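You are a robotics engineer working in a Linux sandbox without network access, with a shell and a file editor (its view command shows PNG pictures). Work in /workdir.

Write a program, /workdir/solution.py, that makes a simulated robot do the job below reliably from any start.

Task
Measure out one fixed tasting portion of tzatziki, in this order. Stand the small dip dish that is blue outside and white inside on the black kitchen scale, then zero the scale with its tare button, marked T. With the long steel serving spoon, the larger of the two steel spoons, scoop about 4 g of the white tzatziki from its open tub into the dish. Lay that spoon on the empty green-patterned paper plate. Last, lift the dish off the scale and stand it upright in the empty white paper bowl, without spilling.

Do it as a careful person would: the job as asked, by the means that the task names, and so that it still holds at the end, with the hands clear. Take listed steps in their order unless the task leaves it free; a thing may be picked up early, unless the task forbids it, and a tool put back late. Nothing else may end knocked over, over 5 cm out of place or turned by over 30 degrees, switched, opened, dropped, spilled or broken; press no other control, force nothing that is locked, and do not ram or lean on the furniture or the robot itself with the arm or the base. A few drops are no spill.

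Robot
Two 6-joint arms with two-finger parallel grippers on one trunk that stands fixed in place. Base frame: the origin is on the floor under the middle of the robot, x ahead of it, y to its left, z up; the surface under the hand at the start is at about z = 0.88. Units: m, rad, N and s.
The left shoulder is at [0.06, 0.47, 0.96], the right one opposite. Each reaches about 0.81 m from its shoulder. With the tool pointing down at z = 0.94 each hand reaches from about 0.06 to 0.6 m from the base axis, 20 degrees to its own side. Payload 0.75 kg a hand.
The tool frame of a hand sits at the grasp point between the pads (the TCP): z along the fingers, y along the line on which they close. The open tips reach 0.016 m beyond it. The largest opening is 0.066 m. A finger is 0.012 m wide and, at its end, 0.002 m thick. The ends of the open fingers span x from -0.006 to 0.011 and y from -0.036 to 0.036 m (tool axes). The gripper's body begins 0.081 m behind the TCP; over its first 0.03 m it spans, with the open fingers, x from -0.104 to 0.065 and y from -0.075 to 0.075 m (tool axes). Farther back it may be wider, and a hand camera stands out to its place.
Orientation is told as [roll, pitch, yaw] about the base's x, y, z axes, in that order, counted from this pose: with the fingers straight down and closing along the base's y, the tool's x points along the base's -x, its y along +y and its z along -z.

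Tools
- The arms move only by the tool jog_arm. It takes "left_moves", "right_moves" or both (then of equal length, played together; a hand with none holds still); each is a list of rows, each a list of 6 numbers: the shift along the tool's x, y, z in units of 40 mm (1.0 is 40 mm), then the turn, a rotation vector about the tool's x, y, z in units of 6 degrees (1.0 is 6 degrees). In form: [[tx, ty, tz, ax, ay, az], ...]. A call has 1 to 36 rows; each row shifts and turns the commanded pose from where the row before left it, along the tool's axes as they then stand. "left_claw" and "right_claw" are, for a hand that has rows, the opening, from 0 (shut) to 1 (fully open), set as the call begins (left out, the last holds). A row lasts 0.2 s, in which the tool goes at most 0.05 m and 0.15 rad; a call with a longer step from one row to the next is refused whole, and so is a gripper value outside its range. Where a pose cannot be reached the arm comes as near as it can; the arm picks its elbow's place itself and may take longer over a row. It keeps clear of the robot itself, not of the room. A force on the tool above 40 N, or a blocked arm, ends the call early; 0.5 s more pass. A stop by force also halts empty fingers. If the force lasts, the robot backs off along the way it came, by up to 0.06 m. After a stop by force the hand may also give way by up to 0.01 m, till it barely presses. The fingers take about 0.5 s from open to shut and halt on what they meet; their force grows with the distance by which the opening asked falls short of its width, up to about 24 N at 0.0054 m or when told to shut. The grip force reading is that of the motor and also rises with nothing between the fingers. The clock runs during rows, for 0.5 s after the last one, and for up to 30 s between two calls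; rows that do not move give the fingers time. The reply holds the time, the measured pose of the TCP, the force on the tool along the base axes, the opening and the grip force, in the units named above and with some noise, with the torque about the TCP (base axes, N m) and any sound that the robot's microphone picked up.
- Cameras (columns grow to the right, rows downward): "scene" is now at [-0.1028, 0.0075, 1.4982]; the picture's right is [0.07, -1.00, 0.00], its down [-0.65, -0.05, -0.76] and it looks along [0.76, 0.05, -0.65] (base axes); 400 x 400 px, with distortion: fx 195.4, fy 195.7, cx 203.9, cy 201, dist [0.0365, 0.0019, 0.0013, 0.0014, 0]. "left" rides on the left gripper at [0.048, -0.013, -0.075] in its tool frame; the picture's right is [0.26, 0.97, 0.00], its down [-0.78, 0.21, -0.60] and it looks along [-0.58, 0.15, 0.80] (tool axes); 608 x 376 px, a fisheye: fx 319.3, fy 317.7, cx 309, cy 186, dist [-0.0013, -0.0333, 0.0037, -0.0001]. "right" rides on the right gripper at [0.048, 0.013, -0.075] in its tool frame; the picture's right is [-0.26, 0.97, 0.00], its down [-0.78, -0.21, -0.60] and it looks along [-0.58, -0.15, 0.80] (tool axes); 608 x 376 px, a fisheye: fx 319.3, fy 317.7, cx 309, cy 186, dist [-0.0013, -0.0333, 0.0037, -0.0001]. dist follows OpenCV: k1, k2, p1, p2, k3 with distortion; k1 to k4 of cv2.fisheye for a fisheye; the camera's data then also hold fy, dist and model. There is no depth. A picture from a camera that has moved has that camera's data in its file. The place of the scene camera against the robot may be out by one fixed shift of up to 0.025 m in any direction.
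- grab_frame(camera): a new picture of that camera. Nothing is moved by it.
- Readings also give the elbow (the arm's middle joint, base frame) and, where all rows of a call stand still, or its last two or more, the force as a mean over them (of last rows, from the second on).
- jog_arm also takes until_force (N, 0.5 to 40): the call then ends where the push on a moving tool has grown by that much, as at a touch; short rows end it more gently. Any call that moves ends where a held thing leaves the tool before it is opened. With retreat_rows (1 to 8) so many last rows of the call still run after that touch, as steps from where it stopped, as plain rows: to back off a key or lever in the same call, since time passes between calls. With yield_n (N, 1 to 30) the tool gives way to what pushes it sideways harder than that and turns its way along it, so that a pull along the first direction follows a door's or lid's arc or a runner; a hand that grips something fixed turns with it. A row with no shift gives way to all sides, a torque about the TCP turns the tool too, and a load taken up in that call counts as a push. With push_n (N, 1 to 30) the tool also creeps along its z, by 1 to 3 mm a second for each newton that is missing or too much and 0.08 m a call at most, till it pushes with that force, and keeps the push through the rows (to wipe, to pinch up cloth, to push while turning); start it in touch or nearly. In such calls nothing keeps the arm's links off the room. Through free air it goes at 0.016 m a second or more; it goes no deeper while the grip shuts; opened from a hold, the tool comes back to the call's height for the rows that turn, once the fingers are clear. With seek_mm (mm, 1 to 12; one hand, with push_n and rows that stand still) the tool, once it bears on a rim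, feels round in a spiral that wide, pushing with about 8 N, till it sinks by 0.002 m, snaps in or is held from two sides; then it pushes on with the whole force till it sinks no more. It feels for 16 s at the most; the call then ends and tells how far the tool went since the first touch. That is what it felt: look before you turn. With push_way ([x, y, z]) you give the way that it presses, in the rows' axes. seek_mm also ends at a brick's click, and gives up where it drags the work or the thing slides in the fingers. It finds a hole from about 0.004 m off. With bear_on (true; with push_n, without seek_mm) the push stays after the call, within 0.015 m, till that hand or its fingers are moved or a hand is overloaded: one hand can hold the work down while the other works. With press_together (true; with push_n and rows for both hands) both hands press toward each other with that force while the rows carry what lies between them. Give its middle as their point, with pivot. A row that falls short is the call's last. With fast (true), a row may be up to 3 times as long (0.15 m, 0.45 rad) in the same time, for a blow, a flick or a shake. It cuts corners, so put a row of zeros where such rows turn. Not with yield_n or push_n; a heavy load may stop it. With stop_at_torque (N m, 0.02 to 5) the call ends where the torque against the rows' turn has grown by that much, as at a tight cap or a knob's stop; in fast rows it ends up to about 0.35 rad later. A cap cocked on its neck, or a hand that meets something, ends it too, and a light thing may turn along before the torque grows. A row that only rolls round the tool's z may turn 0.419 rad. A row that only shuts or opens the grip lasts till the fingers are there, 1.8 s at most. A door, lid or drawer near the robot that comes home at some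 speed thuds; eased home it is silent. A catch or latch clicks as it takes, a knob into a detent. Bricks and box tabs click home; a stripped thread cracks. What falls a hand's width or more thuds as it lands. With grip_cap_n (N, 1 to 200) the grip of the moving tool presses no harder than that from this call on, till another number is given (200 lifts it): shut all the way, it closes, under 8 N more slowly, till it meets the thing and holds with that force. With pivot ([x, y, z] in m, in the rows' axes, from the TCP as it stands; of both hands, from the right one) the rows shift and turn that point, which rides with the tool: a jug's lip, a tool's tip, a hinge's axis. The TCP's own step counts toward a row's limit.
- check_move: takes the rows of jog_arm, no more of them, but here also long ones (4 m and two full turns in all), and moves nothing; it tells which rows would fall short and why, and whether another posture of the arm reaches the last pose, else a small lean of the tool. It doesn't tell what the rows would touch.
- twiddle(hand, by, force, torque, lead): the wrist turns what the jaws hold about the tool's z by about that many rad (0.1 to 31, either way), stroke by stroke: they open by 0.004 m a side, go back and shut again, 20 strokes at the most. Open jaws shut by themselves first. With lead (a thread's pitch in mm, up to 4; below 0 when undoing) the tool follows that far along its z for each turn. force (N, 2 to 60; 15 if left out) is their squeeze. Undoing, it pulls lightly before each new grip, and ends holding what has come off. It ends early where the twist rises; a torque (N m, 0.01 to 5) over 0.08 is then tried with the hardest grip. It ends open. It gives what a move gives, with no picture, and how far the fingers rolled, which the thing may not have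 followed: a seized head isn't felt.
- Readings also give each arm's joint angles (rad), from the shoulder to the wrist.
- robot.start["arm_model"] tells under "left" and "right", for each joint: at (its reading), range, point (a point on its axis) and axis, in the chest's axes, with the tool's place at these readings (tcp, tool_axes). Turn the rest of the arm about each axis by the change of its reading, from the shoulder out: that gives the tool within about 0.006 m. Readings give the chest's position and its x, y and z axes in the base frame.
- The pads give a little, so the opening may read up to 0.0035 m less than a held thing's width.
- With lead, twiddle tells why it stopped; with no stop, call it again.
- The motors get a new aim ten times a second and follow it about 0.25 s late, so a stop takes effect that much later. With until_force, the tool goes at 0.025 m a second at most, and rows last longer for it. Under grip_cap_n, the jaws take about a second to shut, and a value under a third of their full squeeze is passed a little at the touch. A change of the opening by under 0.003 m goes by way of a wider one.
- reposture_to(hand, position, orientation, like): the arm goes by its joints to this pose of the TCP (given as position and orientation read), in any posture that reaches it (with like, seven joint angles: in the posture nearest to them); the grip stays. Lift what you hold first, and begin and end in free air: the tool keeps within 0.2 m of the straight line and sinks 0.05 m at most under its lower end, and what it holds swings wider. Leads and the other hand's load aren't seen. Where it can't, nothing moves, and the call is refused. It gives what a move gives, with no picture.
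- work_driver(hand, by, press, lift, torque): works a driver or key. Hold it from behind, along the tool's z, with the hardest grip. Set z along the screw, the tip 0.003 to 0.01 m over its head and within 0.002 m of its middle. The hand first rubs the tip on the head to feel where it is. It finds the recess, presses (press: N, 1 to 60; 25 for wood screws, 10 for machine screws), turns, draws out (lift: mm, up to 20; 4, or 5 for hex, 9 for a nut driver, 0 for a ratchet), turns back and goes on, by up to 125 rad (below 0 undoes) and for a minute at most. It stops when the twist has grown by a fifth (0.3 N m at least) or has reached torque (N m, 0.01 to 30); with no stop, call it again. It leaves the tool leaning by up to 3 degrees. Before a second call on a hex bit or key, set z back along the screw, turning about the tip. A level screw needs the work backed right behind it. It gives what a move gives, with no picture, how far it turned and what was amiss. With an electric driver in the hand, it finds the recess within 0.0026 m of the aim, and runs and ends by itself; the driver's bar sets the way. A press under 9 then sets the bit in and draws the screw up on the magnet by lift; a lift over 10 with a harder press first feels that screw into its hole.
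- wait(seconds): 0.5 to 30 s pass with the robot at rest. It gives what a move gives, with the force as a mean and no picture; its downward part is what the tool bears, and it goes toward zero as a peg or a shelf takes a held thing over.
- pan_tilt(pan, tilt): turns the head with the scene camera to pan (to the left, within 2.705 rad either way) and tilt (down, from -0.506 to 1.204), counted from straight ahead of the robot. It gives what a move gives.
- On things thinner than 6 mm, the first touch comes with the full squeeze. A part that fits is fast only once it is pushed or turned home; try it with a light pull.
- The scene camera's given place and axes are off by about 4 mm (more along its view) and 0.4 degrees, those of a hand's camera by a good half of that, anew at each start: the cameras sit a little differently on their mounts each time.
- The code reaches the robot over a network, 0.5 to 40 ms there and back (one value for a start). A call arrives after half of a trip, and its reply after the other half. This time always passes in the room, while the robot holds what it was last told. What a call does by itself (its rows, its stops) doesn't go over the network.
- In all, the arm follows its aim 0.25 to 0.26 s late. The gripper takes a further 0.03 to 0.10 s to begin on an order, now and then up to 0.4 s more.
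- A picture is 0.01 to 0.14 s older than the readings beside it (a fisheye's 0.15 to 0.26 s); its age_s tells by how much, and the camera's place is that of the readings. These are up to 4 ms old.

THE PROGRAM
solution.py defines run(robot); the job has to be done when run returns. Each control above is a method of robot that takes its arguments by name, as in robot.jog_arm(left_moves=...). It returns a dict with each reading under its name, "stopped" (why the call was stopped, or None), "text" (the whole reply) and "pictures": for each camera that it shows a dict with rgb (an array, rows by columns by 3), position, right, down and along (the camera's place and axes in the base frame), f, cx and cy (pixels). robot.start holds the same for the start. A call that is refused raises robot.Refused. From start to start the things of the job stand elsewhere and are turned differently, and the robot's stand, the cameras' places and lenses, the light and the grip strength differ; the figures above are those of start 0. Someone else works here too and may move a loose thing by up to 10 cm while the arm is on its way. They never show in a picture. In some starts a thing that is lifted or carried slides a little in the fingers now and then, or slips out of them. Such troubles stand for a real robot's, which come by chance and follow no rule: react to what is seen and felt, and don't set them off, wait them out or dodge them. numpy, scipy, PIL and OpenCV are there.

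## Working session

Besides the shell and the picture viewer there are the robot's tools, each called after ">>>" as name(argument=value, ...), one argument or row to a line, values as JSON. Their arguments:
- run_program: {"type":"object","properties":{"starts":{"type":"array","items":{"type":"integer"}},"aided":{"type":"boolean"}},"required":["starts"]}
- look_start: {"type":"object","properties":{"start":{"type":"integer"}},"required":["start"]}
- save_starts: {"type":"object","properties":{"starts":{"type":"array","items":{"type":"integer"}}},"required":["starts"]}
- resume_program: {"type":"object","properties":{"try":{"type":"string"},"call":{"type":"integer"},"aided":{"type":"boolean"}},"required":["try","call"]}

Start 0 reads:
time: 0.0
left_position: [0.2715, 0.1018, 1.0604]
left_orientation: [0.011, 0.009, -0.002]
left_wrist_force: [0.2, -2.1, 0.2]
left_torque: [0.07, 0.01, 0.02]
left_width: 0.066
left_finger_force: 0.0
left_joint angles: [1.047, 0.236, 0.0, 1.26, 0.003, 1.66, 1.045]
left_elbow: [0.124, 0.3591, 1.2381]
right_position: [0.3106, -0.1705, 1.0618]
right_orientation: [-0.009, 0.007, 0.002]
right_wrist_force: [-0.4, 0.4, 0.1]
right_torque: [0.04, -0.05, -0.01]
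right_width: 0.066
right_finger_force: 0.1
right_joint angles: [0.874, 0.112, 0.0, 1.424, 0.0, 1.616, 0.873]
right_elbow: [0.119, -0.3989, 1.2511]
chest position: [0.0, 0.0001, 0.96]
chest axes: [[1.0, 0.0, 0.0], [0.0, 1.0, 0.0], [0.0, 0.0, 1.0]]
head pan, tilt: [0.072, 0.71]
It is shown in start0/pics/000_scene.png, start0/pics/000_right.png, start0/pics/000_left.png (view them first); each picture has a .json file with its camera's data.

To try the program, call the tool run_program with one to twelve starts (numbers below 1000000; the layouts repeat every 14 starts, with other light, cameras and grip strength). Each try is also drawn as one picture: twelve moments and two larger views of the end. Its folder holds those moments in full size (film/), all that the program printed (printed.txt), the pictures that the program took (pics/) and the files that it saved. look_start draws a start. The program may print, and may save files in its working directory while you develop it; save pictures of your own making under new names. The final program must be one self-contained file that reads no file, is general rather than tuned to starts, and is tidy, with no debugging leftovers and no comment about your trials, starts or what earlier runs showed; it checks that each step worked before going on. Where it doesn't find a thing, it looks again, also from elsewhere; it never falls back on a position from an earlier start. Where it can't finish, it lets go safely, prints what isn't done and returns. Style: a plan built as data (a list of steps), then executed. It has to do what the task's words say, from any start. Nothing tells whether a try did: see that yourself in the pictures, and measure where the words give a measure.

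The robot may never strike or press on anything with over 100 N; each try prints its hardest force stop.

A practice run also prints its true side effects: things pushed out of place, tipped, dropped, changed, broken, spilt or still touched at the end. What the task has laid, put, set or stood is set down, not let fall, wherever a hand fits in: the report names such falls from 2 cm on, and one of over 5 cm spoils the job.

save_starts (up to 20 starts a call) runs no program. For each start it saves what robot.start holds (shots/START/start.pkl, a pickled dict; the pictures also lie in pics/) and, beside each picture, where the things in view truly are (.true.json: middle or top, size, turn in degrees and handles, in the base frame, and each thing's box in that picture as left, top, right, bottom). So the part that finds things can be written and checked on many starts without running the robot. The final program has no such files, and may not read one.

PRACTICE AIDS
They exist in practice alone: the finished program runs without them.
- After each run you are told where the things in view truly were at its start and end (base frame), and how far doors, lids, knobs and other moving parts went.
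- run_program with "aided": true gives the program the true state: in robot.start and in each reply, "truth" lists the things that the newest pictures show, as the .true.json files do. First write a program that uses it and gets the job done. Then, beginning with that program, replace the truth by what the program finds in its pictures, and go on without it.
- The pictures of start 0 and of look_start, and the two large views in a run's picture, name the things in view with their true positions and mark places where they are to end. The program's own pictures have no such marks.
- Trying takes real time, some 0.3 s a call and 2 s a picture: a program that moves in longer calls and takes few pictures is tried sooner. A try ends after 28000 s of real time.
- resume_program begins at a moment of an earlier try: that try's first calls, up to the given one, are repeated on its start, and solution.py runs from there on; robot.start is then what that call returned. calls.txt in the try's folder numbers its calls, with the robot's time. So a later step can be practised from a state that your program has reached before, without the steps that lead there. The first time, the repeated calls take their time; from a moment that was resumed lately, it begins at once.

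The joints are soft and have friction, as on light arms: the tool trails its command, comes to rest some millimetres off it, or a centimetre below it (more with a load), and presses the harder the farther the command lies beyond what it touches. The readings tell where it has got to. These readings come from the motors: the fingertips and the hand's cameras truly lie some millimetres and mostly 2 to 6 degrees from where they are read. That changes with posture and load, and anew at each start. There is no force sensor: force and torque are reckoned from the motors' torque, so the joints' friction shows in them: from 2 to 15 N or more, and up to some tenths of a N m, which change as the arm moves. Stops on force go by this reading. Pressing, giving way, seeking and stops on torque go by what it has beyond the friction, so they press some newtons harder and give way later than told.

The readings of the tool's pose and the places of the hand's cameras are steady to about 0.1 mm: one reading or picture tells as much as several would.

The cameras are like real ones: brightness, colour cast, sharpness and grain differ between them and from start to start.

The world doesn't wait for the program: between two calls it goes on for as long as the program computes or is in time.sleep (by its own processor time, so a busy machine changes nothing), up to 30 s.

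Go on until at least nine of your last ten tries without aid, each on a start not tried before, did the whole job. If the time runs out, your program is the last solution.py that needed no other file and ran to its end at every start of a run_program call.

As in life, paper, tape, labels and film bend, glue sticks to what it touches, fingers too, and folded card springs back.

```bash
cd /workdir; ls -laR . | head -50; cat start0/pics/*.json; nproc; python3 -c "import numpy, scipy, cv2, PIL; print(numpy.__version__, scipy.__version__, cv2.__version__, PIL.__version__)"; pip list 2>/dev/null
```

```text
.:
total 16
drwxr-xr-x  4 agent agent 4096 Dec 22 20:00 .
drwxr-xr-x 22 root  root  4096 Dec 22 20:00 ..
drwxr-xr-x  2 agent agent 4096 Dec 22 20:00 pics
drwxr-xr-x  3 agent agent 4096 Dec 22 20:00 start0

./pics:
total 8
drwxr-xr-x 2 agent agent 4096 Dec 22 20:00 .
drwxr-xr-x 4 agent agent 4096 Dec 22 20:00 ..

./start0:
total 12
drwxr-xr-x 3 agent agent 4096 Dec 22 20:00 .
drwxr-xr-x 4 agent agent 4096 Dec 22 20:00 ..
drwxr-xr-x 2 agent agent 4096 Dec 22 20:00 pics

./start0/pics:
total 816
drwxr-xr-x 2 agent agent   4096 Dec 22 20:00 .
drwxr-xr-x 3 agent agent   4096 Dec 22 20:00 ..
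-rw-r--r-- 1 agent agent    274 Jan  1  1970 000_left.json
-rw-r--r-- 1 agent agent 274757 Jan  1  1970 000_left.png
-rw-r--r-- 1 agent agent    274 Jan  1  1970 000_right.json
-rw-r--r-- 1 agent agent 277437 Jan  1  1970 000_right.png
-rw-r--r-- 1 agent agent    274 Jan  1  1970 000_scene.json
-rw-r--r-- 1 agent agent 254163 Jan  1  1970 000_scene.png
{"position": [0.2241, 0.0882, 1.1363], "right": [-0.2544, 0.967, 0.0129], "down": [0.7815, 0.1977, 0.5917], "along": [0.5697, 0.1606, -0.806], "f": 319.3, "cx": 309.0, "cy": 186.0, "fy": 317.7, "dist": [-0.0013, -0.0333, 0.0037, -0.0001], "model": "fisheye", "age_s": 0.209}{"position": [0.2626, -0.1562, 1.1371], "right": [0.255, 0.967, -0.0092], "down": [0.7797, -0.2, 0.5934], "along": [0.5719, -0.1584, -0.8048], "f": 319.3, "cx": 309.0, "cy": 186.0, "fy": 317.7, "dist": [-0.0013, -0.0333, 0.0037, -0.0001], "model": "fisheye", "age_s": 0.187}{"position": [-0.1028, 0.0075, 1.4982], "right": [0.0715, -0.9974, 0.0], "down": [-0.65, -0.0466, -0.7585], "along": [0.7565, 0.0542, -0.6517], "f": 195.4, "cx": 203.9, "cy": 201.0, "fy": 195.7, "dist": [0.0365, 0.0019, 0.0013, 0.0014, 0], "model": "radial", "age_s": 0.097}2
2.3.5 1.16.1 4.12.0 12.3.0
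```

View /workdir/start0/pics/000_scene.png

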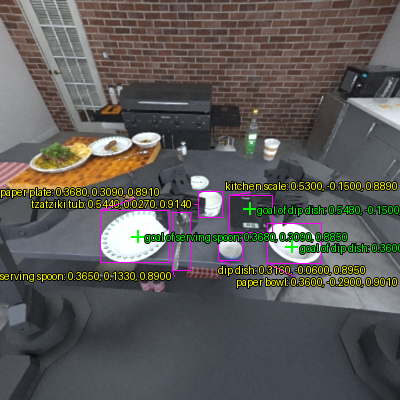

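View /workdir/start0/pics/000_right.png

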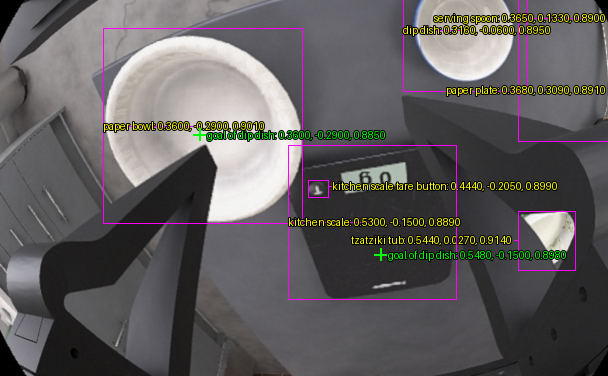

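View /workdir/start0/pics/000_left.png

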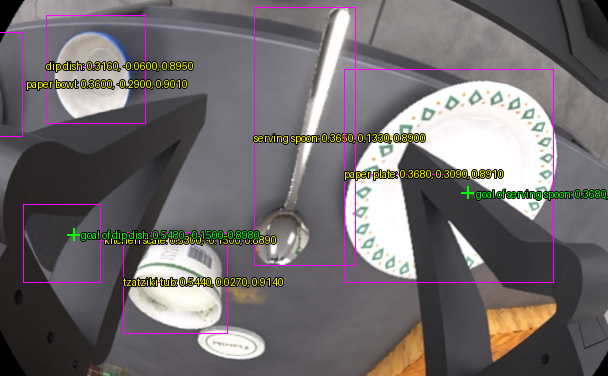

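>>> save_starts(
  starts=[0,1,2,3,4,5,6,7,8,9,10,11,12,13,14,15,16,17,18,19],
)

```text
shots/0: start.pkl, pics/000_scene.true.json, pics/000_right.true.json, pics/000_left.true.json
shots/1: start.pkl, pics/000_scene.true.json, pics/000_right.true.json, pics/000_left.true.json
shots/2: start.pkl, pics/000_scene.true.json, pics/000_right.true.json, pics/000_left.true.json
shots/3: start.pkl, pics/000_scene.true.json, pics/000_right.true.json, pics/000_left.true.json
shots/4: start.pkl, pics/000_scene.true.json, pics/000_right.true.json, pics/000_left.true.json
shots/5: start.pkl, pics/000_scene.true.json, pics/000_right.true.json, pics/000_left.true.json
shots/6: start.pkl, pics/000_scene.true.json, pics/000_right.true.json, pics/000_left.true.json
shots/7: start.pkl, pics/000_scene.true.json, pics/000_right.true.json, pics/000_left.true.json
shots/8: start.pkl, pics/000_scene.true.json, pics/000_right.true.json, pics/000_left.true.json
shots/9: start.pkl, pics/000_scene.true.json, pics/000_right.true.json, pics/000_left.true.json
shots/10: start.pkl, pics/000_scene.true.json, pics/000_right.true.json, pics/000_left.true.json
shots/11: start.pkl, pics/000_scene.true.json, pics/000_right.true.json, pics/000_left.true.json
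shots/12: start.pkl, pics/000_scene.true.json, pics/000_right.true.json, pics/000_left.true.json
shots/13: start.pkl, pics/000_scene.true.json, pics/000_right.true.json, pics/000_left.true.json
shots/14: start.pkl, pics/000_scene.true.json, pics/000_right.true.json, pics/000_left.true.json
shots/15: start.pkl, pics/000_scene.true.json, pics/000_right.true.json, pics/000_left.true.json
shots/16: start.pkl, pics/000_scene.true.json, pics/000_right.true.json, pics/000_left.true.json
shots/17: start.pkl, pics/000_scene.true.json, pics/000_right.true.json, pics/000_left.true.json
shots/18: start.pkl, pics/000_scene.true.json, pics/000_right.true.json, pics/000_left.true.json
shots/19: start.pkl, pics/000_scene.true.json, pics/000_right.true.json, pics/000_left.true.json
```

```bash
cd /workdir; ls -R shots/0; cat shots/0/pics/*.true.json; python3 -c "
import pickle
s=pickle.load(open('shots/0/start.pkl','rb'))
for k,v in s.items():
    if k=='pictures':
        for c,p in v.items():
            print(c,{a:(b if a!='rgb' else b.shape) for a,b in p.items()})
    else: print(k,':',v)
"
```

```text
shots/0:
pics
start.pkl

shots/0/pics:
000_left.json
000_left.png
000_left.true.json
000_right.json
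000_right.png
000_right.true.json
000_scene.json
000_scene.png
000_scene.true.json
{"time_s": 0.0, "things": [{"name": "dip dish", "centre": [0.316, -0.06, 0.895], "size": [0.085, 0.083, 0.03], "yaw": 111.0, "tilt": 0, "foot_top_z": [0.88, 0.91], "box": [46, 15, 145, 123]}, {"name": "kitchen scale pan", "top": [0.548, -0.15, 0.898], "size": [0.146, 0.14], "yaw": -90.0}, {"name": "kitchen scale tare button", "centre": [0.444, -0.205, 0.899], "handles": [[0.444, -0.205, 0.901]], "moves": "slides", "axis": [0.0, 0.0, -1.0], "now": -0.0, "shut_open": [0.0, 0.002]}, {"name": "serving spoon", "centre": [0.365, 0.133, 0.89], "size": [0.268, 0.057, 0.021], "yaw": 0.0, "tilt": 0, "foot_top_z": [0.879, 0.902], "handles": [[0.327, 0.133, 0.89]], "box": [254, 7, 355, 265]}, {"name": "tzatziki tub", "centre": [0.544, 0.027, 0.914], "size": [0.11, 0.11, 0.067], "yaw": -4.0, "tilt": 0, "foot_top_z": [0.88, 0.947], "box": [123, 232, 227, 333]}, {"name": "paper plate", "centre": [0.368, 0.309, 0.891], "size": [0.256, 0.256, 0.023], "yaw": 1.0, "tilt": 0, "foot_top_z": [0.88, 0.903], "box": [344, 69, 553, 282]}, {"name": "paper bowl", "centre": [0.36, -0.29, 0.901], "size": [0.179, 0.179, 0.042], "yaw": -90.0, "tilt": 0, "foot_top_z": [0.88, 0.922], "box": [-33, 32, 22, 136]}, {"name": "kitchen scale", "centre": [0.53, -0.15, 0.889], "size": [0.17, 0.22, 0.018], "yaw": -90.0, "tilt": 0, "foot_top_z": [0.88, 0.898], "box": [23, 204, 100, 282]}]}{"time_s": 0.0, "things": [{"name": "dip dish", "centre": [0.316, -0.06, 0.895], "size": [0.085, 0.083, 0.03], "yaw": 111.0, "tilt": 0, "foot_top_z": [0.88, 0.91], "box": [403, -35, 527, 91]}, {"name": "kitchen scale pan", "top": [0.548, -0.15, 0.898], "size": [0.146, 0.14], "yaw": -90.0}, {"name": "kitchen scale tare button", "centre": [0.444, -0.205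, 0.899], "handles": [[0.444, -0.205, 0.901]], "moves": "slides", "axis": [0.0, 0.0, -1.0], "now": -0.0, "shut_open": [0.0, 0.002], "box": [308, 180, 328, 197]}, {"name": "serving spoon", "centre": [0.365, 0.133, 0.89], "size": [0.268, 0.057, 0.021], "yaw": 0.0, "tilt": 0, "foot_top_z": [0.879, 0.902], "handles": [[0.327, 0.133, 0.89]], "box": [518, -89, 651, 141]}, {"name": "tzatziki tub", "centre": [0.544, 0.027, 0.914], "size": [0.11, 0.11, 0.067], "yaw": -4.0, "tilt": 0, "foot_top_z": [0.88, 0.947], "box": [518, 211, 575, 270]}, {"name": "paper plate", "centre": [0.368, 0.309, 0.891], "size": [0.256, 0.256, 0.023], "yaw": 1.0, "tilt": 0, "foot_top_z": [0.88, 0.903], "box": [611, 38, 652, 148]}, {"name": "paper bowl", "centre": [0.36, -0.29, 0.901], "size": [0.179, 0.179, 0.042], "yaw": -90.0, "tilt": 0, "foot_top_z": [0.88, 0.922], "box": [103, 28, 302, 223]}, {"name": "kitchen scale", "centre": [0.53, -0.15, 0.889], "size": [0.17, 0.22, 0.018], "yaw": -90.0, "tilt": 0, "foot_top_z": [0.88, 0.898], "box": [288, 145, 456, 299]}]}{"time_s": 0.0, "things": [{"name": "dip dish", "centre": [0.316, -0.06, 0.895], "size": [0.085, 0.083, 0.03], "yaw": 111.0, "tilt": 0, "foot_top_z": [0.88, 0.91], "box": [218, 239, 242, 260]}, {"name": "kitchen scale pan", "top": [0.548, -0.15, 0.898], "size": [0.146, 0.14], "yaw": -90.0}, {"name": "kitchen scale tare button", "centre": [0.444, -0.205, 0.899], "handles": [[0.444, -0.205, 0.901]], "moves": "slides", "axis": [0.0, 0.0, -1.0], "now": -0.0, "shut_open": [0.0, 0.002]}, {"name": "serving spoon", "centre": [0.365, 0.133, 0.89], "size": [0.268, 0.057, 0.021], "yaw": 0.0, "tilt": 0, "foot_top_z": [0.879, 0.902], "handles": [[0.327, 0.133, 0.89]], "box": [172, 212, 190, 270]}, {"name": "tzatziki tub", "centre": [0.544, 0.027, 0.914], "size":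 [0.11, 0.11, 0.067], "yaw": -4.0, "tilt": 0, "foot_top_z": [0.88, 0.947], "box": [198, 191, 222, 217]}, {"name": "paper plate", "centre": [0.368, 0.309, 0.891], "size": [0.256, 0.256, 0.023], "yaw": 1.0, "tilt": 0, "foot_top_z": [0.88, 0.903], "box": [100, 210, 169, 262]}, {"name": "paper bowl", "centre": [0.36, -0.29, 0.901], "size": [0.179, 0.179, 0.042], "yaw": -90.0, "tilt": 0, "foot_top_z": [0.88, 0.922], "box": [267, 223, 321, 263]}, {"name": "kitchen scale", "centre": [0.53, -0.15, 0.889], "size": [0.17, 0.22, 0.018], "yaw": -90.0, "tilt": 0, "foot_top_z": [0.88, 0.898], "box": [229, 195, 272, 232]}]}stopped : None
text : time: 0.0
left_position: [0.2715, 0.1018, 1.0604]
left_orientation: [0.011, 0.009, -0.002]
left_wrist_force: [0.2, -2.1, 0.2]
left_torque: [0.07, 0.01, 0.02]
left_width: 0.066
left_finger_force: 0.0
left_joint angles: [1.047, 0.236, 0.0, 1.26, 0.003, 1.66, 1.045]
left_elbow: [0.124, 0.3591, 1.2381]
right_position: [0.3106, -0.1705, 1.0618]
right_orientation: [-0.009, 0.007, 0.002]
right_wrist_force: [-0.4, 0.4, 0.1]
right_torque: [0.04, -0.05, -0.01]
right_width: 0.066
right_finger_force: 0.1
right_joint angles: [0.874, 0.112, 0.0, 1.424, 0.0, 1.616, 0.873]
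right_elbow: [0.119, -0.3989, 1.2511]
chest position: [0.0, 0.0001, 0.96]
chest axes: [[1.0, 0.0, 0.0], [0.0, 1.0, 0.0], [0.0, 0.0, 1.0]]
head pan, tilt: [0.072, 0.71]
time : 0.0
left_position : [0.2715, 0.1018, 1.0604]
left_orientation : [0.011, 0.009, -0.002]
left_wrist_force : [0.2, -2.1, 0.2]
left_torque : [0.07, 0.01, 0.02]
left_width : 0.066
left_finger_force : 0.0
left_joint angles : [1.047, 0.236, 0.0, 1.26, 0.003, 1.66, 1.045]
left_elbow : [0.124, 0.3591, 1.2381]
right_position : [0.3106, -0.1705, 1.0618]
right_orientation : [-0.009, 0.007, 0.002]
right_wrist_force : [-0.4, 0.4, 0.1]
right_torque : [0.04, -0.05, -0.01]
right_width : 0.066
right_finger_force : 0.1
right_joint angles : [0.874, 0.112, 0.0, 1.424, 0.0, 1.616, 0.873]
right_elbow : [0.119, -0.3989, 1.2511]
chest position : [0.0, 0.0001, 0.96]
chest axes : [[1.0, 0.0, 0.0], [0.0, 1.0, 0.0], [0.0, 0.0, 1.0]]
head pan, tilt : [0.072, 0.71]
scene {'position': array([-0.1028,  0.0075,  1.4982]), 'right': array([ 0.0715, -0.9974,  0.    ]), 'down': array([-0.65  , -0.0466, -0.7585]), 'along': array([ 0.7565,  0.0542, -0.6517]), 'f': 195.4, 'cx': 203.9, 'cy': 201.0, 'fy': 195.7, 'dist': array([0.0365, 0.0019, 0.0013, 0.0014, 0.    ]), 'model': 'radial', 'age_s': 0.097, 'rgb': (400, 400, 3)}
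right {'position': array([ 0.2626, -0.1562,  1.1371]), 'right': array([ 0.255 ,  0.967 , -0.0092]), 'down': array([ 0.7797, -0.2   ,  0.5934]), 'along': array([ 0.5719, -0.1584, -0.8048]), 'f': 319.3, 'cx': 309.0, 'cy': 186.0, 'fy': 317.7, 'dist': array([-0.0013, -0.0333,  0.0037, -0.0001]), 'model': 'fisheye', 'age_s': 0.187, 'rgb': (376, 608, 3)}
left {'position': array([0.2241, 0.0882, 1.1363]), 'right': array([-0.2544,  0.967 ,  0.0129]), 'down': array([0.7815, 0.1977, 0.5917]), 'along': array([ 0.5697,  0.1606, -0.806 ]), 'f': 319.3, 'cx': 309.0, 'cy': 186.0, 'fy': 317.7, 'dist': array([-0.0013, -0.0333,  0.0037, -0.0001]), 'model': 'fisheye', 'age_s': 0.209, 'rgb': (376, 608, 3)}
arm_model : {'left': {'at': [1.04807, 0.23649, 0.0, 1.25995, 0.00314, 1.65911, 1.0458], 'range': [[-3.05433, 3.05433], [-1.81514, 1.22173], [0.0, 0.0], [0.03491, 3.10669], [-3.05433, 3.05433], [-1.8326, 2.19911], [-3.05433, 3.05433]], 'point': [[0.06, 0.47, -0.048], [0.06, 0.47, 0.0], [0.06, 0.47, 0.0], [0.124, 0.359, 0.2777], [0.2236, 0.1862, 0.2926], [0.2734, 0.0997, 0.3], [0.2723, 0.1008, 0.1953]], 'axis': [[0.0, 0.0, -1.0], [0.8664, 0.4993, 0.0], [0.0, 0.0, 0.0], [0.8664, 0.4993, 0.0], [-0.4979, 0.864, -0.0744], [0.8666, 0.4991, -0.0031], [0.0096, -0.0105, 0.9999]], 'slides': [False, False, False, False, False, False, False], 'tcp': [0.2715, 0.1018, 0.1003], 'tool_axes': [[-1.0, 0.0016, 0.0088], [0.0017, 0.9999, 0.0105], [-0.0088, 0.0105, -0.9999]]}, 'right': {'at': [0.87441, 0.11205, 0.0, 1.42489, 0.0, 1.61548, 0.87232], 'range': [[-3.05433, 3.05433], [-1.81514, 1.22173], [0.0, 0.0], [0.03491, 3.10669], [-3.05433, 3.05433], [-1.8326, 2.19911], [-3.05433, 3.05433]], 'point': [[0.06, -0.47, -0.0481], [0.06, -0.47, 0.0], [0.06, -0.47, 0.0], [0.1195, -0.3989, 0.2915], [0.2477, -0.2455, 0.2982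], [0.3118, -0.1688, 0.3016], [0.3111, -0.1697, 0.1968]], 'axis': [[0.0, 0.0, 1.0], [-0.7672, 0.6415, 0.0], [0.0, 0.0, 0.0], [-0.7672, 0.6415, 0.0], [0.6411, 0.7667, 0.0337], [-0.7672, 0.6415, 0.0], [-0.007, -0.0084, -0.9999]], 'slides': [False, False, False, False, False, False, False], 'tcp': [0.3105, -0.1705, 0.1018], 'tool_axes': [[-1.0, -0.0012, 0.0062], [-0.0013, 1.0, -0.0084], [-0.0062, -0.0084, -0.9999]]}}
```

```bash
cd /workdir; mkdir -p dev view; cat > dev/sheet.py <<'E'
import pickle, numpy as np, cv2, json, sys
def load(i): return pickle.load(open(f'/workdir/shots/{i}/start.pkl','rb'))
def truth(i):
    d={}
    for c in ['scene','left','right']:
        for t in json.load(open(f'/workdir/shots/{i}/pics/000_{c}.true.json'))['things']:
            d.setdefault(t['name'],t)
    return d
if __name__=='__main__':
    for i in range(20):
        t=truth(i); s=load(i)
        print(i, s['left_position'], s['right_position'], s['head pan, tilt'], s['pictures']['scene']['position'], s['pictures']['scene']['f'])
        for n in sorted(t):
            x=t[n]; print('    ',n,x.get('centre',x.get('top')),x.get('size'),x.get('yaw'),x.get('foot_top_z'),x.get('handles',''))
E
python3 dev/sheet.py; python3 - <<'E'
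import sys; sys.path.insert(0,'/workdir/dev')
from sheet import *
for k in range(0,16,4):
    ims=[cv2.resize(load(i)['pictures']['scene']['rgb'][100:330,40:370],None,fx=3,fy=3,interpolation=cv2.INTER_CUBIC) for i in range(k,k+4)]
    im=np.vstack([np.hstack(ims[:2]),np.hstack(ims[2:])])
    cv2.imwrite(f'/workdir/view/sc{k}.png',im[...,::-1])
E
```

```text
0 [0.2715, 0.1018, 1.0604] [0.3106, -0.1705, 1.0618] [0.072, 0.71] [-0.1028  0.0075  1.4982] 195.4
     dip dish [0.316, -0.06, 0.895] [0.085, 0.083, 0.03] 111.0 [0.88, 0.91] 
     kitchen scale [0.53, -0.15, 0.889] [0.17, 0.22, 0.018] -90.0 [0.88, 0.898] 
     kitchen scale pan [0.548, -0.15, 0.898] [0.146, 0.14] -90.0 None 
     kitchen scale tare button [0.444, -0.205, 0.899] None None None [[0.444, -0.205, 0.901]]
     paper bowl [0.36, -0.29, 0.901] [0.179, 0.179, 0.042] -90.0 [0.88, 0.922] 
     paper plate [0.368, 0.309, 0.891] [0.256, 0.256, 0.023] 1.0 [0.88, 0.903] 
     serving spoon [0.365, 0.133, 0.89] [0.268, 0.057, 0.021] 0.0 [0.879, 0.902] [[0.327, 0.133, 0.89]]
     tzatziki tub [0.544, 0.027, 0.914] [0.11, 0.11, 0.067] -4.0 [0.88, 0.947] 
1 [0.2737, 0.0943, 1.061] [0.2726, -0.099, 1.0609] [0.166, 0.939] [-0.1194  0.0147  1.4759] 153.0
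     dip dish [0.302, -0.028, 0.895] [0.085, 0.083, 0.03] 179.0 [0.88, 0.91] 
     kitchen scale [0.48, -0.15, 0.889] [0.17, 0.22, 0.018] -90.0 [0.88, 0.898] 
     kitchen scale pan [0.498, -0.15, 0.898] [0.146, 0.14] -90.0 None 
     kitchen scale tare button [0.394, -0.205, 0.899] None None None [[0.394, -0.205, 0.901]]
     paper bowl [0.31, -0.29, 0.901] [0.179, 0.179, 0.042] -90.0 [0.88, 0.922] 
     paper plate [0.371, 0.425, 0.891] [0.256, 0.256, 0.023] -17.0 [0.88, 0.903] 
     serving spoon [0.315, 0.133, 0.89] [0.268, 0.057, 0.021] 0.0 [0.879, 0.902] [[0.277, 0.133, 0.89]]
     tzatziki tub [0.496, 0.02, 0.914] [0.11, 0.11, 0.067] 97.0 [0.88, 0.947] 
2 [0.2851, 0.054, 1.0886] [0.3588, -0.2147, 1.0615] [-0.005, 0.85] [-1.1140e-01 -5.0000e-04  1.4842e+00] 145.9
     dip dish [0.287, -0.058, 0.895] [0.085, 0.083, 0.03] 33.0 [0.88, 0.91] 
     kitchen scale [0.48, -0.2, 0.889] [0.17, 0.22, 0.018] -90.0 [0.88, 0.898] 
     kitchen scale pan [0.498, -0.2, 0.898] [0.146, 0.14] -90.0 None 
     kitchen scale tare button [0.394, -0.255, 0.899] None None None [[0.394, -0.255, 0.901]]
     paper bowl [0.31, -0.34, 0.901] [0.179, 0.179, 0.042] -90.0 [0.88, 0.922] 
     paper plate [0.383, 0.314, 0.891] [0.256, 0.256, 0.023] -82.0 [0.88, 0.903] 
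     serving spoon [0.315, 0.083, 0.89] [0.268, 0.057, 0.021] 0.0 [0.879, 0.902] [[0.277, 0.083, 0.89]]
     tzatziki tub [0.536, 0.029, 0.914] [0.11, 0.11, 0.067] 83.0 [0.88, 0.947] 
3 [0.3267, 0.137, 1.0607] [0.2753, -0.0916, 1.0603] [0.143, 0.991] [-0.1234  0.012   1.4714] 178.5
     dip dish [0.268, 0.035, 0.895] [0.085, 0.083, 0.03] -114.0 [0.88, 0.91] 
     kitchen scale [0.48, -0.1, 0.889] [0.17, 0.22, 0.018] -90.0 [0.88, 0.898] 
     kitchen scale pan [0.498, -0.1, 0.898] [0.146, 0.14] -90.0 None 
     kitchen scale tare button [0.394, -0.155, 0.899] None None None [[0.394, -0.155, 0.901]]
     paper bowl [0.31, -0.24, 0.901] [0.179, 0.179, 0.042] -90.0 [0.88, 0.922] 
     paper plate [0.396, 0.373, 0.891] [0.256, 0.256, 0.023] -178.0 [0.88, 0.903] 
     serving spoon [0.315, 0.183, 0.89] [0.268, 0.057, 0.021] 0.0 [0.879, 0.902] [[0.277, 0.183, 0.89]]
     tzatziki tub [0.51, 0.067, 0.914] [0.11, 0.11, 0.067] -167.0 [0.88, 0.947] 
     tzatziki tub lid [0.7, 0.15, 0.885] [0.118, 0.118, 0.01] -90.0 [0.88, 0.889] 
4 [0.2726, 0.0996, 1.0602] [0.2717, -0.1014, 1.0861] [0.188, 1.038] [-0.1279  0.0151  1.4676] 160.3
     dip dish [0.265, -0.018, 0.895] [0.085, 0.083, 0.03] -133.0 [0.88, 0.91] 
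     kitchen scale [0.48, -0.15, 0.889] [0.17, 0.22, 0.018] -90.0 [0.88, 0.898] 
     kitchen scale pan [0.498, -0.15, 0.898] [0.146, 0.14] -90.0 None 
     kitchen scale tare button [0.394, -0.205, 0.899] None None None [[0.394, -0.205, 0.901]]
     paper bowl [0.31, -0.29, 0.901] [0.179, 0.179, 0.042] -90.0 [0.88, 0.922] 
     paper plate [0.36, 0.418, 0.891] [0.256, 0.256, 0.023] -116.0 [0.88, 0.903] 
     serving spoon [0.315, 0.133, 0.89] [0.268, 0.057, 0.021] 0.0 [0.879, 0.902] [[0.277, 0.133, 0.89]]
     tzatziki tub [0.535, 0.073, 0.914] [0.11, 0.11, 0.067] 0.0 [0.88, 0.947] 
5 [0.279, 0.0794, 1.061] [0.3503, -0.2288, 1.0615] [0.056, 0.824] [-0.1098  0.0055  1.4867] 157.4
     dip dish [0.288, -0.125, 0.895] [0.085, 0.083, 0.03] 168.0 [0.88, 0.91] 
     kitchen scale [0.48, -0.15, 0.889] [0.17, 0.22, 0.018] -90.0 [0.88, 0.898] 
     kitchen scale pan [0.498, -0.15, 0.898] [0.146, 0.14] -90.0 None 
     kitchen scale tare button [0.394, -0.205, 0.899] None None None [[0.394, -0.205, 0.901]]
     paper bowl [0.31, -0.29, 0.901] [0.179, 0.179, 0.042] -90.0 [0.88, 0.922] 
     paper plate [0.366, 0.341, 0.891] [0.256, 0.256, 0.023] -87.0 [0.88, 0.903] 
     serving spoon [0.315, 0.133, 0.89] [0.268, 0.057, 0.021] 0.0 [0.879, 0.902] [[0.277, 0.133, 0.89]]
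     tzatziki tub [0.552, 0.069, 0.914] [0.11, 0.11, 0.067] -179.0 [0.88, 0.947] 
6 [0.2813, 0.0723, 1.0599] [0.3411, -0.2425, 1.0948] [0.033, 0.894] [-0.1147  0.003   1.48  ] 148.9
     dip dish [0.284, -0.179, 0.895] [0.085, 0.083, 0.03] 81.0 [0.88, 0.91] 
     kitchen scale [0.48, -0.2, 0.889] [0.17, 0.22, 0.018] -90.0 [0.88, 0.898] 
     kitchen scale pan [0.498, -0.2, 0.898] [0.146, 0.14] -90.0 None 
     kitchen scale tare button [0.394, -0.255, 0.899] None None None [[0.394, -0.255, 0.901]]
     paper bowl [0.31, -0.34, 0.901] [0.179, 0.179, 0.042] -90.0 [0.88, 0.922] 
     paper plate [0.352, 0.306, 0.891] [0.256, 0.256, 0.023] -4.0 [0.88, 0.903] 
     serving spoon [0.315, 0.083, 0.89] [0.268, 0.057, 0.021] 0.0 [0.879, 0.902] [[0.277, 0.083, 0.89]]
     tzatziki tub [0.559, -0.001, 0.914] [0.11, 0.11, 0.067] 76.0 [0.88, 0.947] 
7 [0.2807, 0.0736, 1.0606] [0.3254, -0.2625, 1.0619] [0.024, 0.773] [-0.1065  0.0025  1.4916] 190.7
     dip dish [0.28, -0.113, 0.895] [0.085, 0.083, 0.03] -45.0 [0.88, 0.91] 
     kitchen scale [0.48, -0.2, 0.889] [0.17, 0.22, 0.018] -90.0 [0.88, 0.898] 
     kitchen scale pan [0.498, -0.2, 0.898] [0.146, 0.14] -90.0 None 
     kitchen scale tare button [0.394, -0.255, 0.899] None None None [[0.394, -0.255, 0.901]]
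     paper bowl [0.31, -0.34, 0.901] [0.179, 0.179, 0.042] -90.0 [0.88, 0.922] 
     paper plate [0.352, 0.29, 0.891] [0.256, 0.256, 0.023] 162.0 [0.88, 0.903] 
     serving spoon [0.315, 0.083, 0.89] [0.268, 0.057, 0.021] 0.0 [0.879, 0.902] [[0.277, 0.083, 0.89]]
     tzatziki tub [0.525, 0.02, 0.914] [0.11, 0.11, 0.067] 0.0 [0.88, 0.947] 
8 [0.2787, 0.0815, 1.1016] [0.3148, -0.1623, 1.0613] [0.066, 1.042] [-0.127   0.0054  1.4672] 157.1
     dip dish [0.264, -0.086, 0.895] [0.085, 0.083, 0.03] 157.0 [0.88, 0.91] 
     kitchen scale [0.48, -0.2, 0.889] [0.17, 0.22, 0.018] -90.0 [0.88, 0.898] 
     kitchen scale pan [0.498, -0.2, 0.898] [0.146, 0.14] -90.0 None 
     kitchen scale tare button [0.394, -0.255, 0.899] None None None [[0.394, -0.255, 0.901]]
     paper bowl [0.31, -0.34, 0.901] [0.179, 0.179, 0.042] -90.0 [0.88, 0.922] 
     paper plate [0.352, 0.34, 0.891] [0.256, 0.256, 0.023] 63.0 [0.88, 0.903] 
     serving spoon [0.315, 0.083, 0.89] [0.268, 0.057, 0.021] 0.0 [0.879, 0.902] [[0.277, 0.083, 0.89]]
     tzatziki tub [0.48, 0.0, 0.914] [0.11, 0.11, 0.067] -90.0 [0.88, 0.947] 
9 [0.2726, 0.0991, 1.0611] [0.3609, -0.2117, 1.0618] [0.099, 0.852] [-0.1122  0.0094  1.484 ] 150.3
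     dip dish [0.324, -0.083, 0.895] [0.085, 0.083, 0.03] 135.0 [0.88, 0.91] 
     kitchen scale [0.53, -0.15, 0.889] [0.17, 0.22, 0.018] -90.0 [0.88, 0.898] 
     kitchen scale pan [0.548, -0.15, 0.898] [0.146, 0.14] -90.0 None 
     kitchen scale tare button [0.444, -0.205, 0.899] None None None [[0.444, -0.205, 0.901]]
     paper bowl [0.36, -0.29, 0.901] [0.179, 0.179, 0.042] -90.0 [0.88, 0.922] 
     paper plate [0.389, 0.366, 0.891] [0.256, 0.256, 0.023] -97.0 [0.88, 0.903] 
     serving spoon [0.365, 0.133, 0.89] [0.268, 0.057, 0.021] 0.0 [0.879, 0.902] [[0.327, 0.133, 0.89]]
     tzatziki tub [0.592, 0.086, 0.914] [0.11, 0.11, 0.067] -34.0 [0.88, 0.947] 
10 [0.2831, 0.063, 1.0603] [0.3115, -0.1686, 1.0615] [0.093, 0.642] [-0.0994  0.01    1.5054] 156.5
     dip dish [0.438, -0.074, 0.895] [0.085, 0.083, 0.03] 104.0 [0.88, 0.91] 
     kitchen scale [0.63, -0.2, 0.889] [0.17, 0.22, 0.018] -90.0 [0.88, 0.898] 
     kitchen scale pan [0.648, -0.2, 0.898] [0.146, 0.14] -90.0 None 
     kitchen scale tare button [0.544, -0.255, 0.899] None None None [[0.544, -0.255, 0.901]]
     paper bowl [0.46, -0.34, 0.901] [0.179, 0.179, 0.042] -90.0 [0.88, 0.922] 
     paper plate [0.501, 0.346, 0.891] [0.256, 0.256, 0.023] -44.0 [0.88, 0.903] 
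     serving spoon [0.465, 0.083, 0.89] [0.268, 0.057, 0.021] 0.0 [0.879, 0.902] [[0.427, 0.083, 0.89]]
     tzatziki tub [0.63, 0.0, 0.914] [0.11, 0.11, 0.067] -90.0 [0.88, 0.947] 
11 [0.2882, 0.0361, 1.0598] [0.3362, -0.3256, 1.0629] [-0.035, 0.81] [-0.1088 -0.0034  1.488 ] 152.2
     dip dish [0.283, -0.212, 0.895] [0.085, 0.083, 0.03] 88.0 [0.88, 0.91] 
     kitchen scale [0.48, -0.25, 0.889] [0.17, 0.22, 0.018] -90.0 [0.88, 0.898] 
     kitchen scale pan [0.498, -0.25, 0.898] [0.146, 0.14] -90.0 None 
     kitchen scale tare button [0.394, -0.305, 0.899] None None None [[0.394, -0.305, 0.901]]
     paper bowl [0.31, -0.39, 0.901] [0.179, 0.179, 0.042] -90.0 [0.88, 0.922] 
     paper plate [0.37, 0.277, 0.891] [0.256, 0.256, 0.023] 17.0 [0.88, 0.903] 
     serving spoon [0.315, 0.033, 0.89] [0.268, 0.057, 0.021] 0.0 [0.879, 0.902] [[0.277, 0.033, 0.89]]
     tzatziki tub [0.559, -0.077, 0.914] [0.11, 0.11, 0.067] 178.0 [0.88, 0.947] 
     tzatziki tub lid [0.7, 0.0, 0.885] [0.118, 0.118, 0.01] -90.0 [0.88, 0.889] 
12 [0.315, 0.1626, 1.0608] [0.2765, -0.0864, 1.0606] [0.182, 0.934] [-0.1192  0.0161  1.4764] 148.4
     dip dish [0.276, -0.058, 0.895] [0.085, 0.083, 0.03] -100.0 [0.88, 0.91] 
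     kitchen scale [0.48, -0.1, 0.889] [0.17, 0.22, 0.018] -90.0 [0.88, 0.898] 
     kitchen scale pan [0.498, -0.1, 0.898] [0.146, 0.14] -90.0 None 
     kitchen scale tare button [0.394, -0.155, 0.899] None None None [[0.394, -0.155, 0.901]]
     paper bowl [0.31, -0.24, 0.901] [0.179, 0.179, 0.042] -90.0 [0.88, 0.922] 
     paper plate [0.381, 0.395, 0.891] [0.256, 0.256, 0.023] -5.0 [0.88, 0.903] 
     serving spoon [0.315, 0.183, 0.89] [0.268, 0.057, 0.021] 0.0 [0.879, 0.902] [[0.277, 0.183, 0.89]]
     tzatziki tub [0.525, 0.141, 0.914] [0.11, 0.11, 0.067] -98.0 [0.88, 0.947] 
     tzatziki tub lid [0.7, 0.15, 0.885] [0.118, 0.118, 0.01] -90.0 [0.88, 0.889] 
13 [0.2792, 0.0791, 1.0946] [0.3125, -0.1668, 1.061] [0.038, 0.988] [-0.1223  0.0033  1.4716] 200.7
     dip dish [0.311, -0.085, 0.895] [0.085, 0.083, 0.03] -84.0 [0.88, 0.91] 
     kitchen scale [0.48, -0.15, 0.889] [0.17, 0.22, 0.018] -90.0 [0.88, 0.898] 
     kitchen scale pan [0.498, -0.15, 0.898] [0.146, 0.14] -90.0 None 
     kitchen scale tare button [0.394, -0.205, 0.899] None None None [[0.394, -0.205, 0.901]]
     paper bowl [0.31, -0.29, 0.901] [0.179, 0.179, 0.042] -90.0 [0.88, 0.922] 
     paper plate [0.415, 0.321, 0.891] [0.256, 0.256, 0.023] -90.0 [0.88, 0.903] 
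     serving spoon [0.315, 0.133, 0.89] [0.268, 0.057, 0.021] 0.0 [0.879, 0.902] [[0.277, 0.133, 0.89]]
     tzatziki tub [0.522, 0.028, 0.914] [0.11, 0.11, 0.067] 81.0 [0.88, 0.947] 
14 [0.276, 0.0891, 1.0949] [0.309, -0.1733, 1.1061] [0.044, 0.88] [-0.1138  0.0042  1.4813] 185.1
     dip dish [0.316, -0.06, 0.895] [0.085, 0.083, 0.03] 111.0 [0.88, 0.91] 
     kitchen scale [0.53, -0.15, 0.889] [0.17, 0.22, 0.018] -90.0 [0.88, 0.898] 
     kitchen scale pan [0.548, -0.15, 0.898] [0.146, 0.14] -90.0 None 
     kitchen scale tare button [0.444, -0.205, 0.899] None None None [[0.444, -0.205, 0.901]]
     paper bowl [0.36, -0.29, 0.901] [0.179, 0.179, 0.042] -90.0 [0.88, 0.922] 
     paper plate [0.368, 0.309, 0.891] [0.256, 0.256, 0.023] 1.0 [0.88, 0.903] 
     serving spoon [0.365, 0.133, 0.89] [0.268, 0.057, 0.021] 0.0 [0.879, 0.902] [[0.327, 0.133, 0.89]]
     tzatziki tub [0.544, 0.027, 0.914] [0.11, 0.11, 0.067] -4.0 [0.88, 0.947] 
15 [0.2698, 0.1057, 1.0609] [0.3253, -0.1407, 1.0606] [0.171, 0.909] [-0.1172  0.0155  1.4786] 143.4
     dip dish [0.302, -0.028, 0.895] [0.085, 0.083, 0.03] 179.0 [0.88, 0.91] 
     kitchen scale [0.48, -0.15, 0.889] [0.17, 0.22, 0.018] -90.0 [0.88, 0.898] 
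     kitchen scale pan [0.498, -0.15, 0.898] [0.146, 0.14] -90.0 None 
     kitchen scale tare button [0.394, -0.205, 0.899] None None None [[0.394, -0.205, 0.901]]
     paper bowl [0.31, -0.29, 0.901] [0.179, 0.179, 0.042] -90.0 [0.88, 0.922] 
     paper plate [0.371, 0.425, 0.891] [0.256, 0.256, 0.023] -17.0 [0.88, 0.903] 
     serving spoon [0.315, 0.133, 0.89] [0.268, 0.057, 0.021] 0.0 [0.879, 0.902] [[0.277, 0.133, 0.89]]
     tzatziki tub [0.496, 0.02, 0.914] [0.11, 0.11, 0.067] 97.0 [0.88, 0.947] 
16 [0.275, 0.0923, 1.0607] [0.3049, -0.1799, 1.1017] [0.033, 0.866] [-0.1127  0.0031  1.4827] 156.4
     dip dish [0.287, -0.058, 0.895] [0.085, 0.083, 0.03] 33.0 [0.88, 0.91] 
     kitchen scale [0.48, -0.2, 0.889] [0.17, 0.22, 0.018] -90.0 [0.88, 0.898] 
     kitchen scale pan [0.498, -0.2, 0.898] [0.146, 0.14] -90.0 None 
     kitchen scale tare button [0.394, -0.255, 0.899] None None None [[0.394, -0.255, 0.901]]
     paper bowl [0.31, -0.34, 0.901] [0.179, 0.179, 0.042] -90.0 [0.88, 0.922] 
     paper plate [0.383, 0.314, 0.891] [0.256, 0.256, 0.023] -82.0 [0.88, 0.903] 
     serving spoon [0.315, 0.083, 0.89] [0.268, 0.057, 0.021] 0.0 [0.879, 0.902] [[0.277, 0.083, 0.89]]
     tzatziki tub [0.536, 0.029, 0.914] [0.11, 0.11, 0.067] 83.0 [0.88, 0.947] 
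17 [0.3222, 0.147, 1.0606] [0.2747, -0.0931, 1.0608] [0.119, 0.929] [-0.118   0.0105  1.4769] 174.0
     dip dish [0.268, 0.035, 0.895] [0.085, 0.083, 0.03] -114.0 [0.88, 0.91] 
     kitchen scale [0.48, -0.1, 0.889] [0.17, 0.22, 0.018] -90.0 [0.88, 0.898] 
     kitchen scale pan [0.498, -0.1, 0.898] [0.146, 0.14] -90.0 None 
     kitchen scale tare button [0.394, -0.155, 0.899] None None None [[0.394, -0.155, 0.901]]
     paper bowl [0.31, -0.24, 0.901] [0.179, 0.179, 0.042] -90.0 [0.88, 0.922] 
     paper plate [0.396, 0.373, 0.891] [0.256, 0.256, 0.023] -178.0 [0.88, 0.903] 
     serving spoon [0.315, 0.183, 0.89] [0.268, 0.057, 0.021] 0.0 [0.879, 0.902] [[0.277, 0.183, 0.89]]
     tzatziki tub [0.51, 0.067, 0.914] [0.11, 0.11, 0.067] -167.0 [0.88, 0.947] 
     tzatziki tub lid [0.7, 0.15, 0.885] [0.118, 0.118, 0.01] -90.0 [0.88, 0.889] 
18 [0.3268, 0.1368, 1.0605] [0.2718, -0.1007, 1.0611] [0.178, 0.799] [-0.1096  0.0175  1.489 ] 200.7
     dip dish [0.265, -0.018, 0.895] [0.085, 0.083, 0.03] -133.0 [0.88, 0.91] 
     kitchen scale [0.48, -0.15, 0.889] [0.17, 0.22, 0.018] -90.0 [0.88, 0.898] 
     kitchen scale pan [0.498, -0.15, 0.898] [0.146, 0.14] -90.0 None 
     kitchen scale tare button [0.394, -0.205, 0.899] None None None [[0.394, -0.205, 0.901]]
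     paper bowl [0.31, -0.29, 0.901] [0.179, 0.179, 0.042] -90.0 [0.88, 0.922] 
     paper plate [0.36, 0.418, 0.891] [0.256, 0.256, 0.023] -116.0 [0.88, 0.903] 
     serving spoon [0.315, 0.133, 0.89] [0.268, 0.057, 0.021] 0.0 [0.879, 0.902] [[0.277, 0.133, 0.89]]
     tzatziki tub [0.535, 0.073, 0.914] [0.11, 0.11, 0.067] 0.0 [0.88, 0.947] 
     tzatziki tub lid [0.7, 0.1, 0.885] [0.118, 0.118, 0.01] -90.0 [0.88, 0.889] 
19 [0.2791, 0.0789, 1.061] [0.3595, -0.2139, 1.0618] [0.075, 0.836] [-0.1108  0.0073  1.4855] 198.6
     dip dish [0.288, -0.125, 0.895] [0.085, 0.083, 0.03] 168.0 [0.88, 0.91] 
     kitchen scale [0.48, -0.15, 0.889] [0.17, 0.22, 0.018] -90.0 [0.88, 0.898] 
     kitchen scale pan [0.498, -0.15, 0.898] [0.146, 0.14] -90.0 None 
     kitchen scale tare button [0.394, -0.205, 0.899] None None None [[0.394, -0.205, 0.901]]
     paper bowl [0.31, -0.29, 0.901] [0.179, 0.179, 0.042] -90.0 [0.88, 0.922] 
     paper plate [0.366, 0.341, 0.891] [0.256, 0.256, 0.023] -87.0 [0.88, 0.903] 
     serving spoon [0.315, 0.133, 0.89] [0.268, 0.057, 0.021] 0.0 [0.879, 0.902] [[0.277, 0.133, 0.89]]
     tzatziki tub [0.552, 0.069, 0.914] [0.11, 0.11, 0.067] -179.0 [0.88, 0.947] 
```

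View /workdir/view/sc0.png

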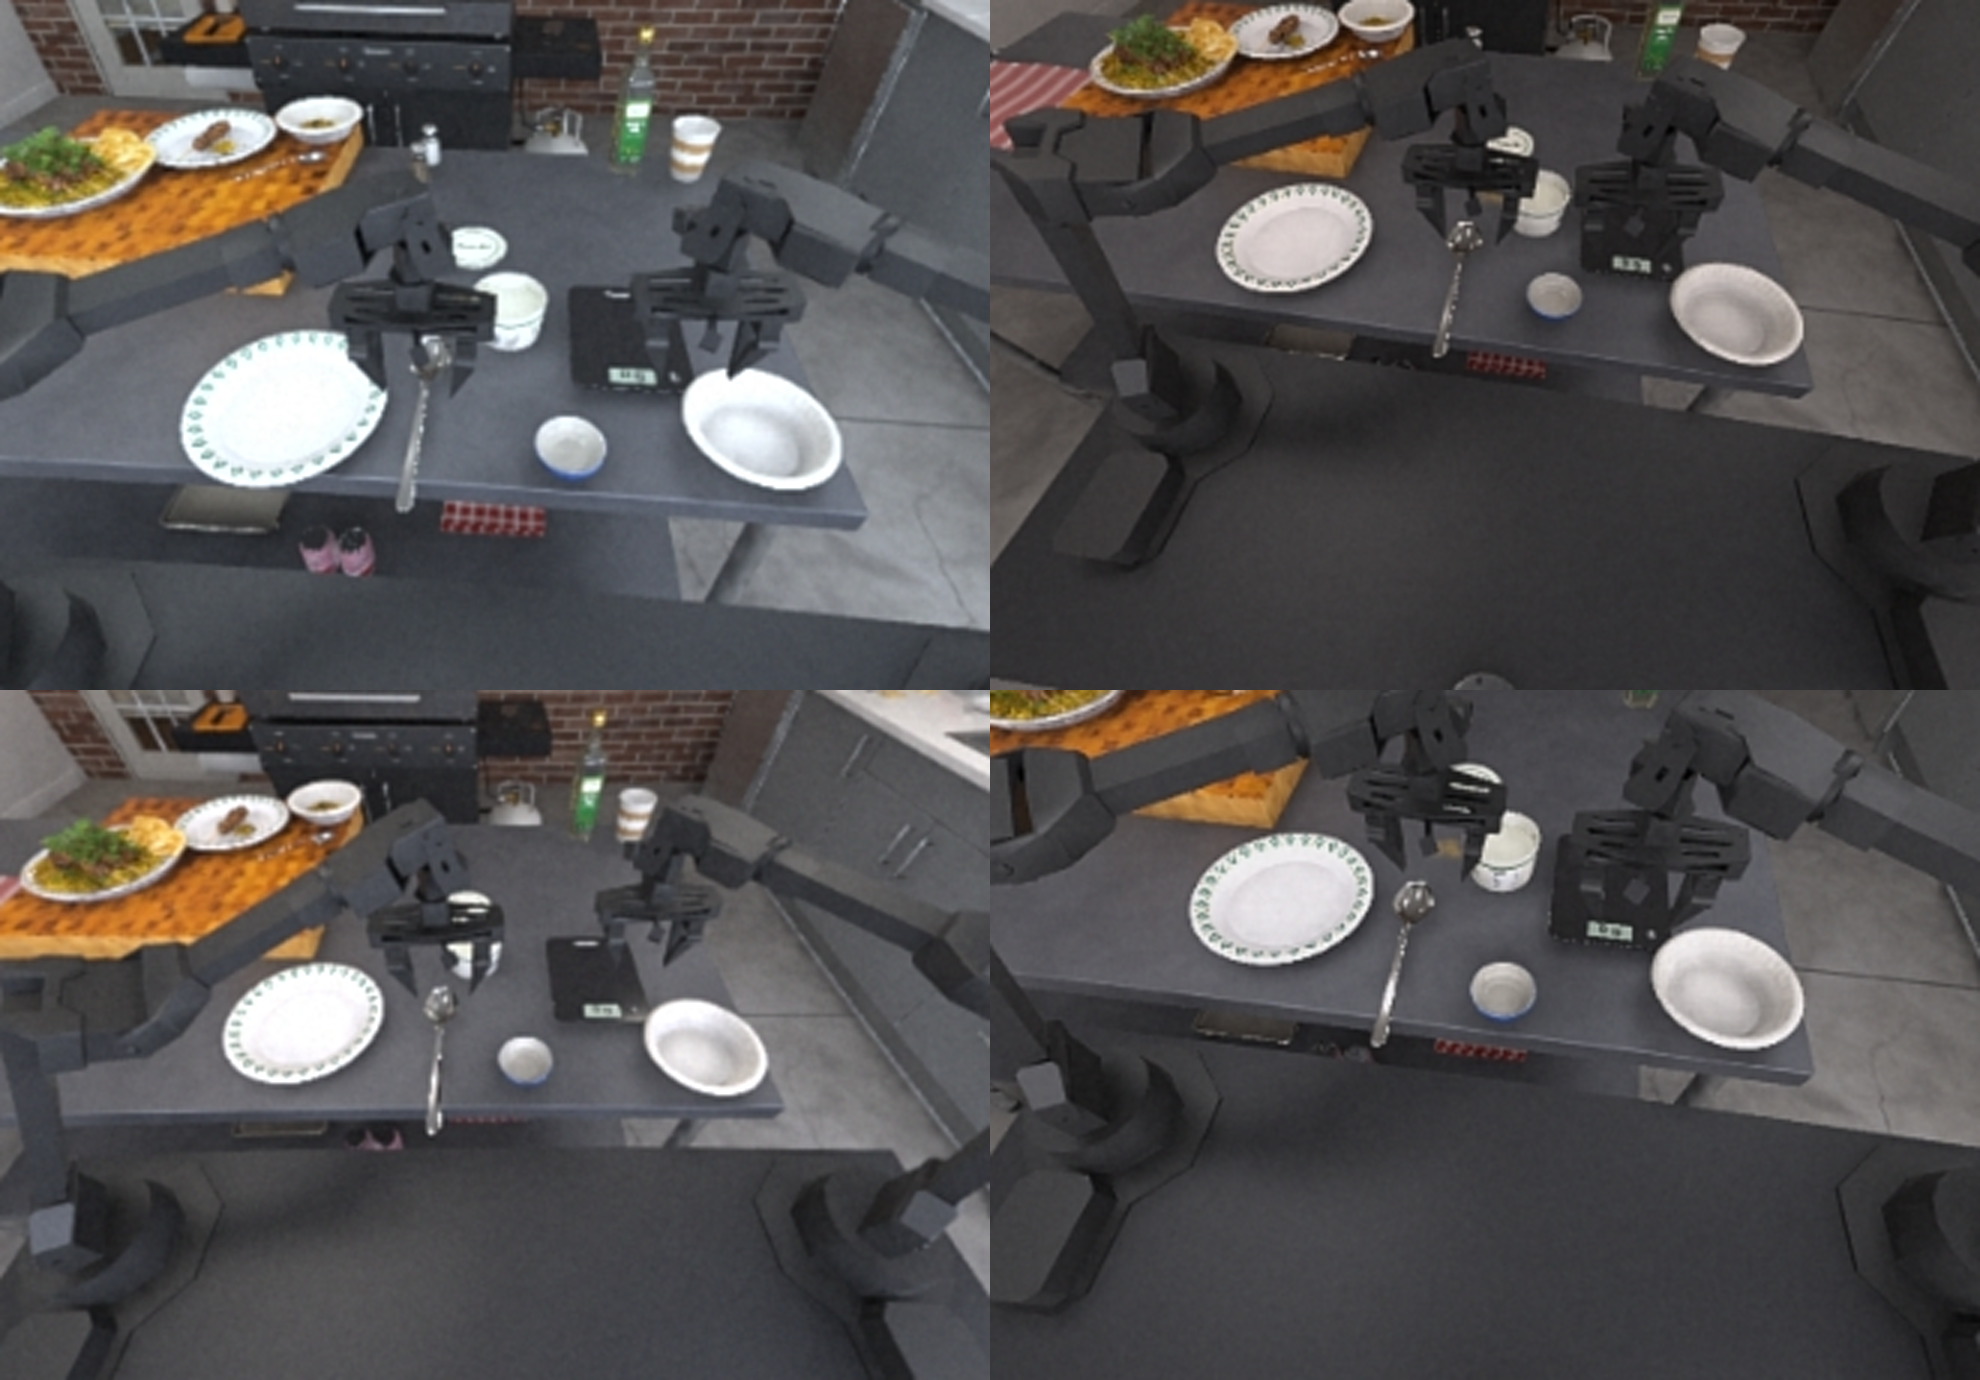

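```bash
cd /workdir; python3 - <<'E'
import sys; sys.path.insert(0,'/workdir/dev')
from sheet import *
for k in range(0,15,3):
    im=np.vstack([np.hstack([load(i)['pictures'][c]['rgb'] for c in ['right','left']]) for i in range(k,k+3)])
    cv2.imwrite(f'/workdir/view/h{k}.png',im[...,::-1])
E
```

```text
(no output)
```

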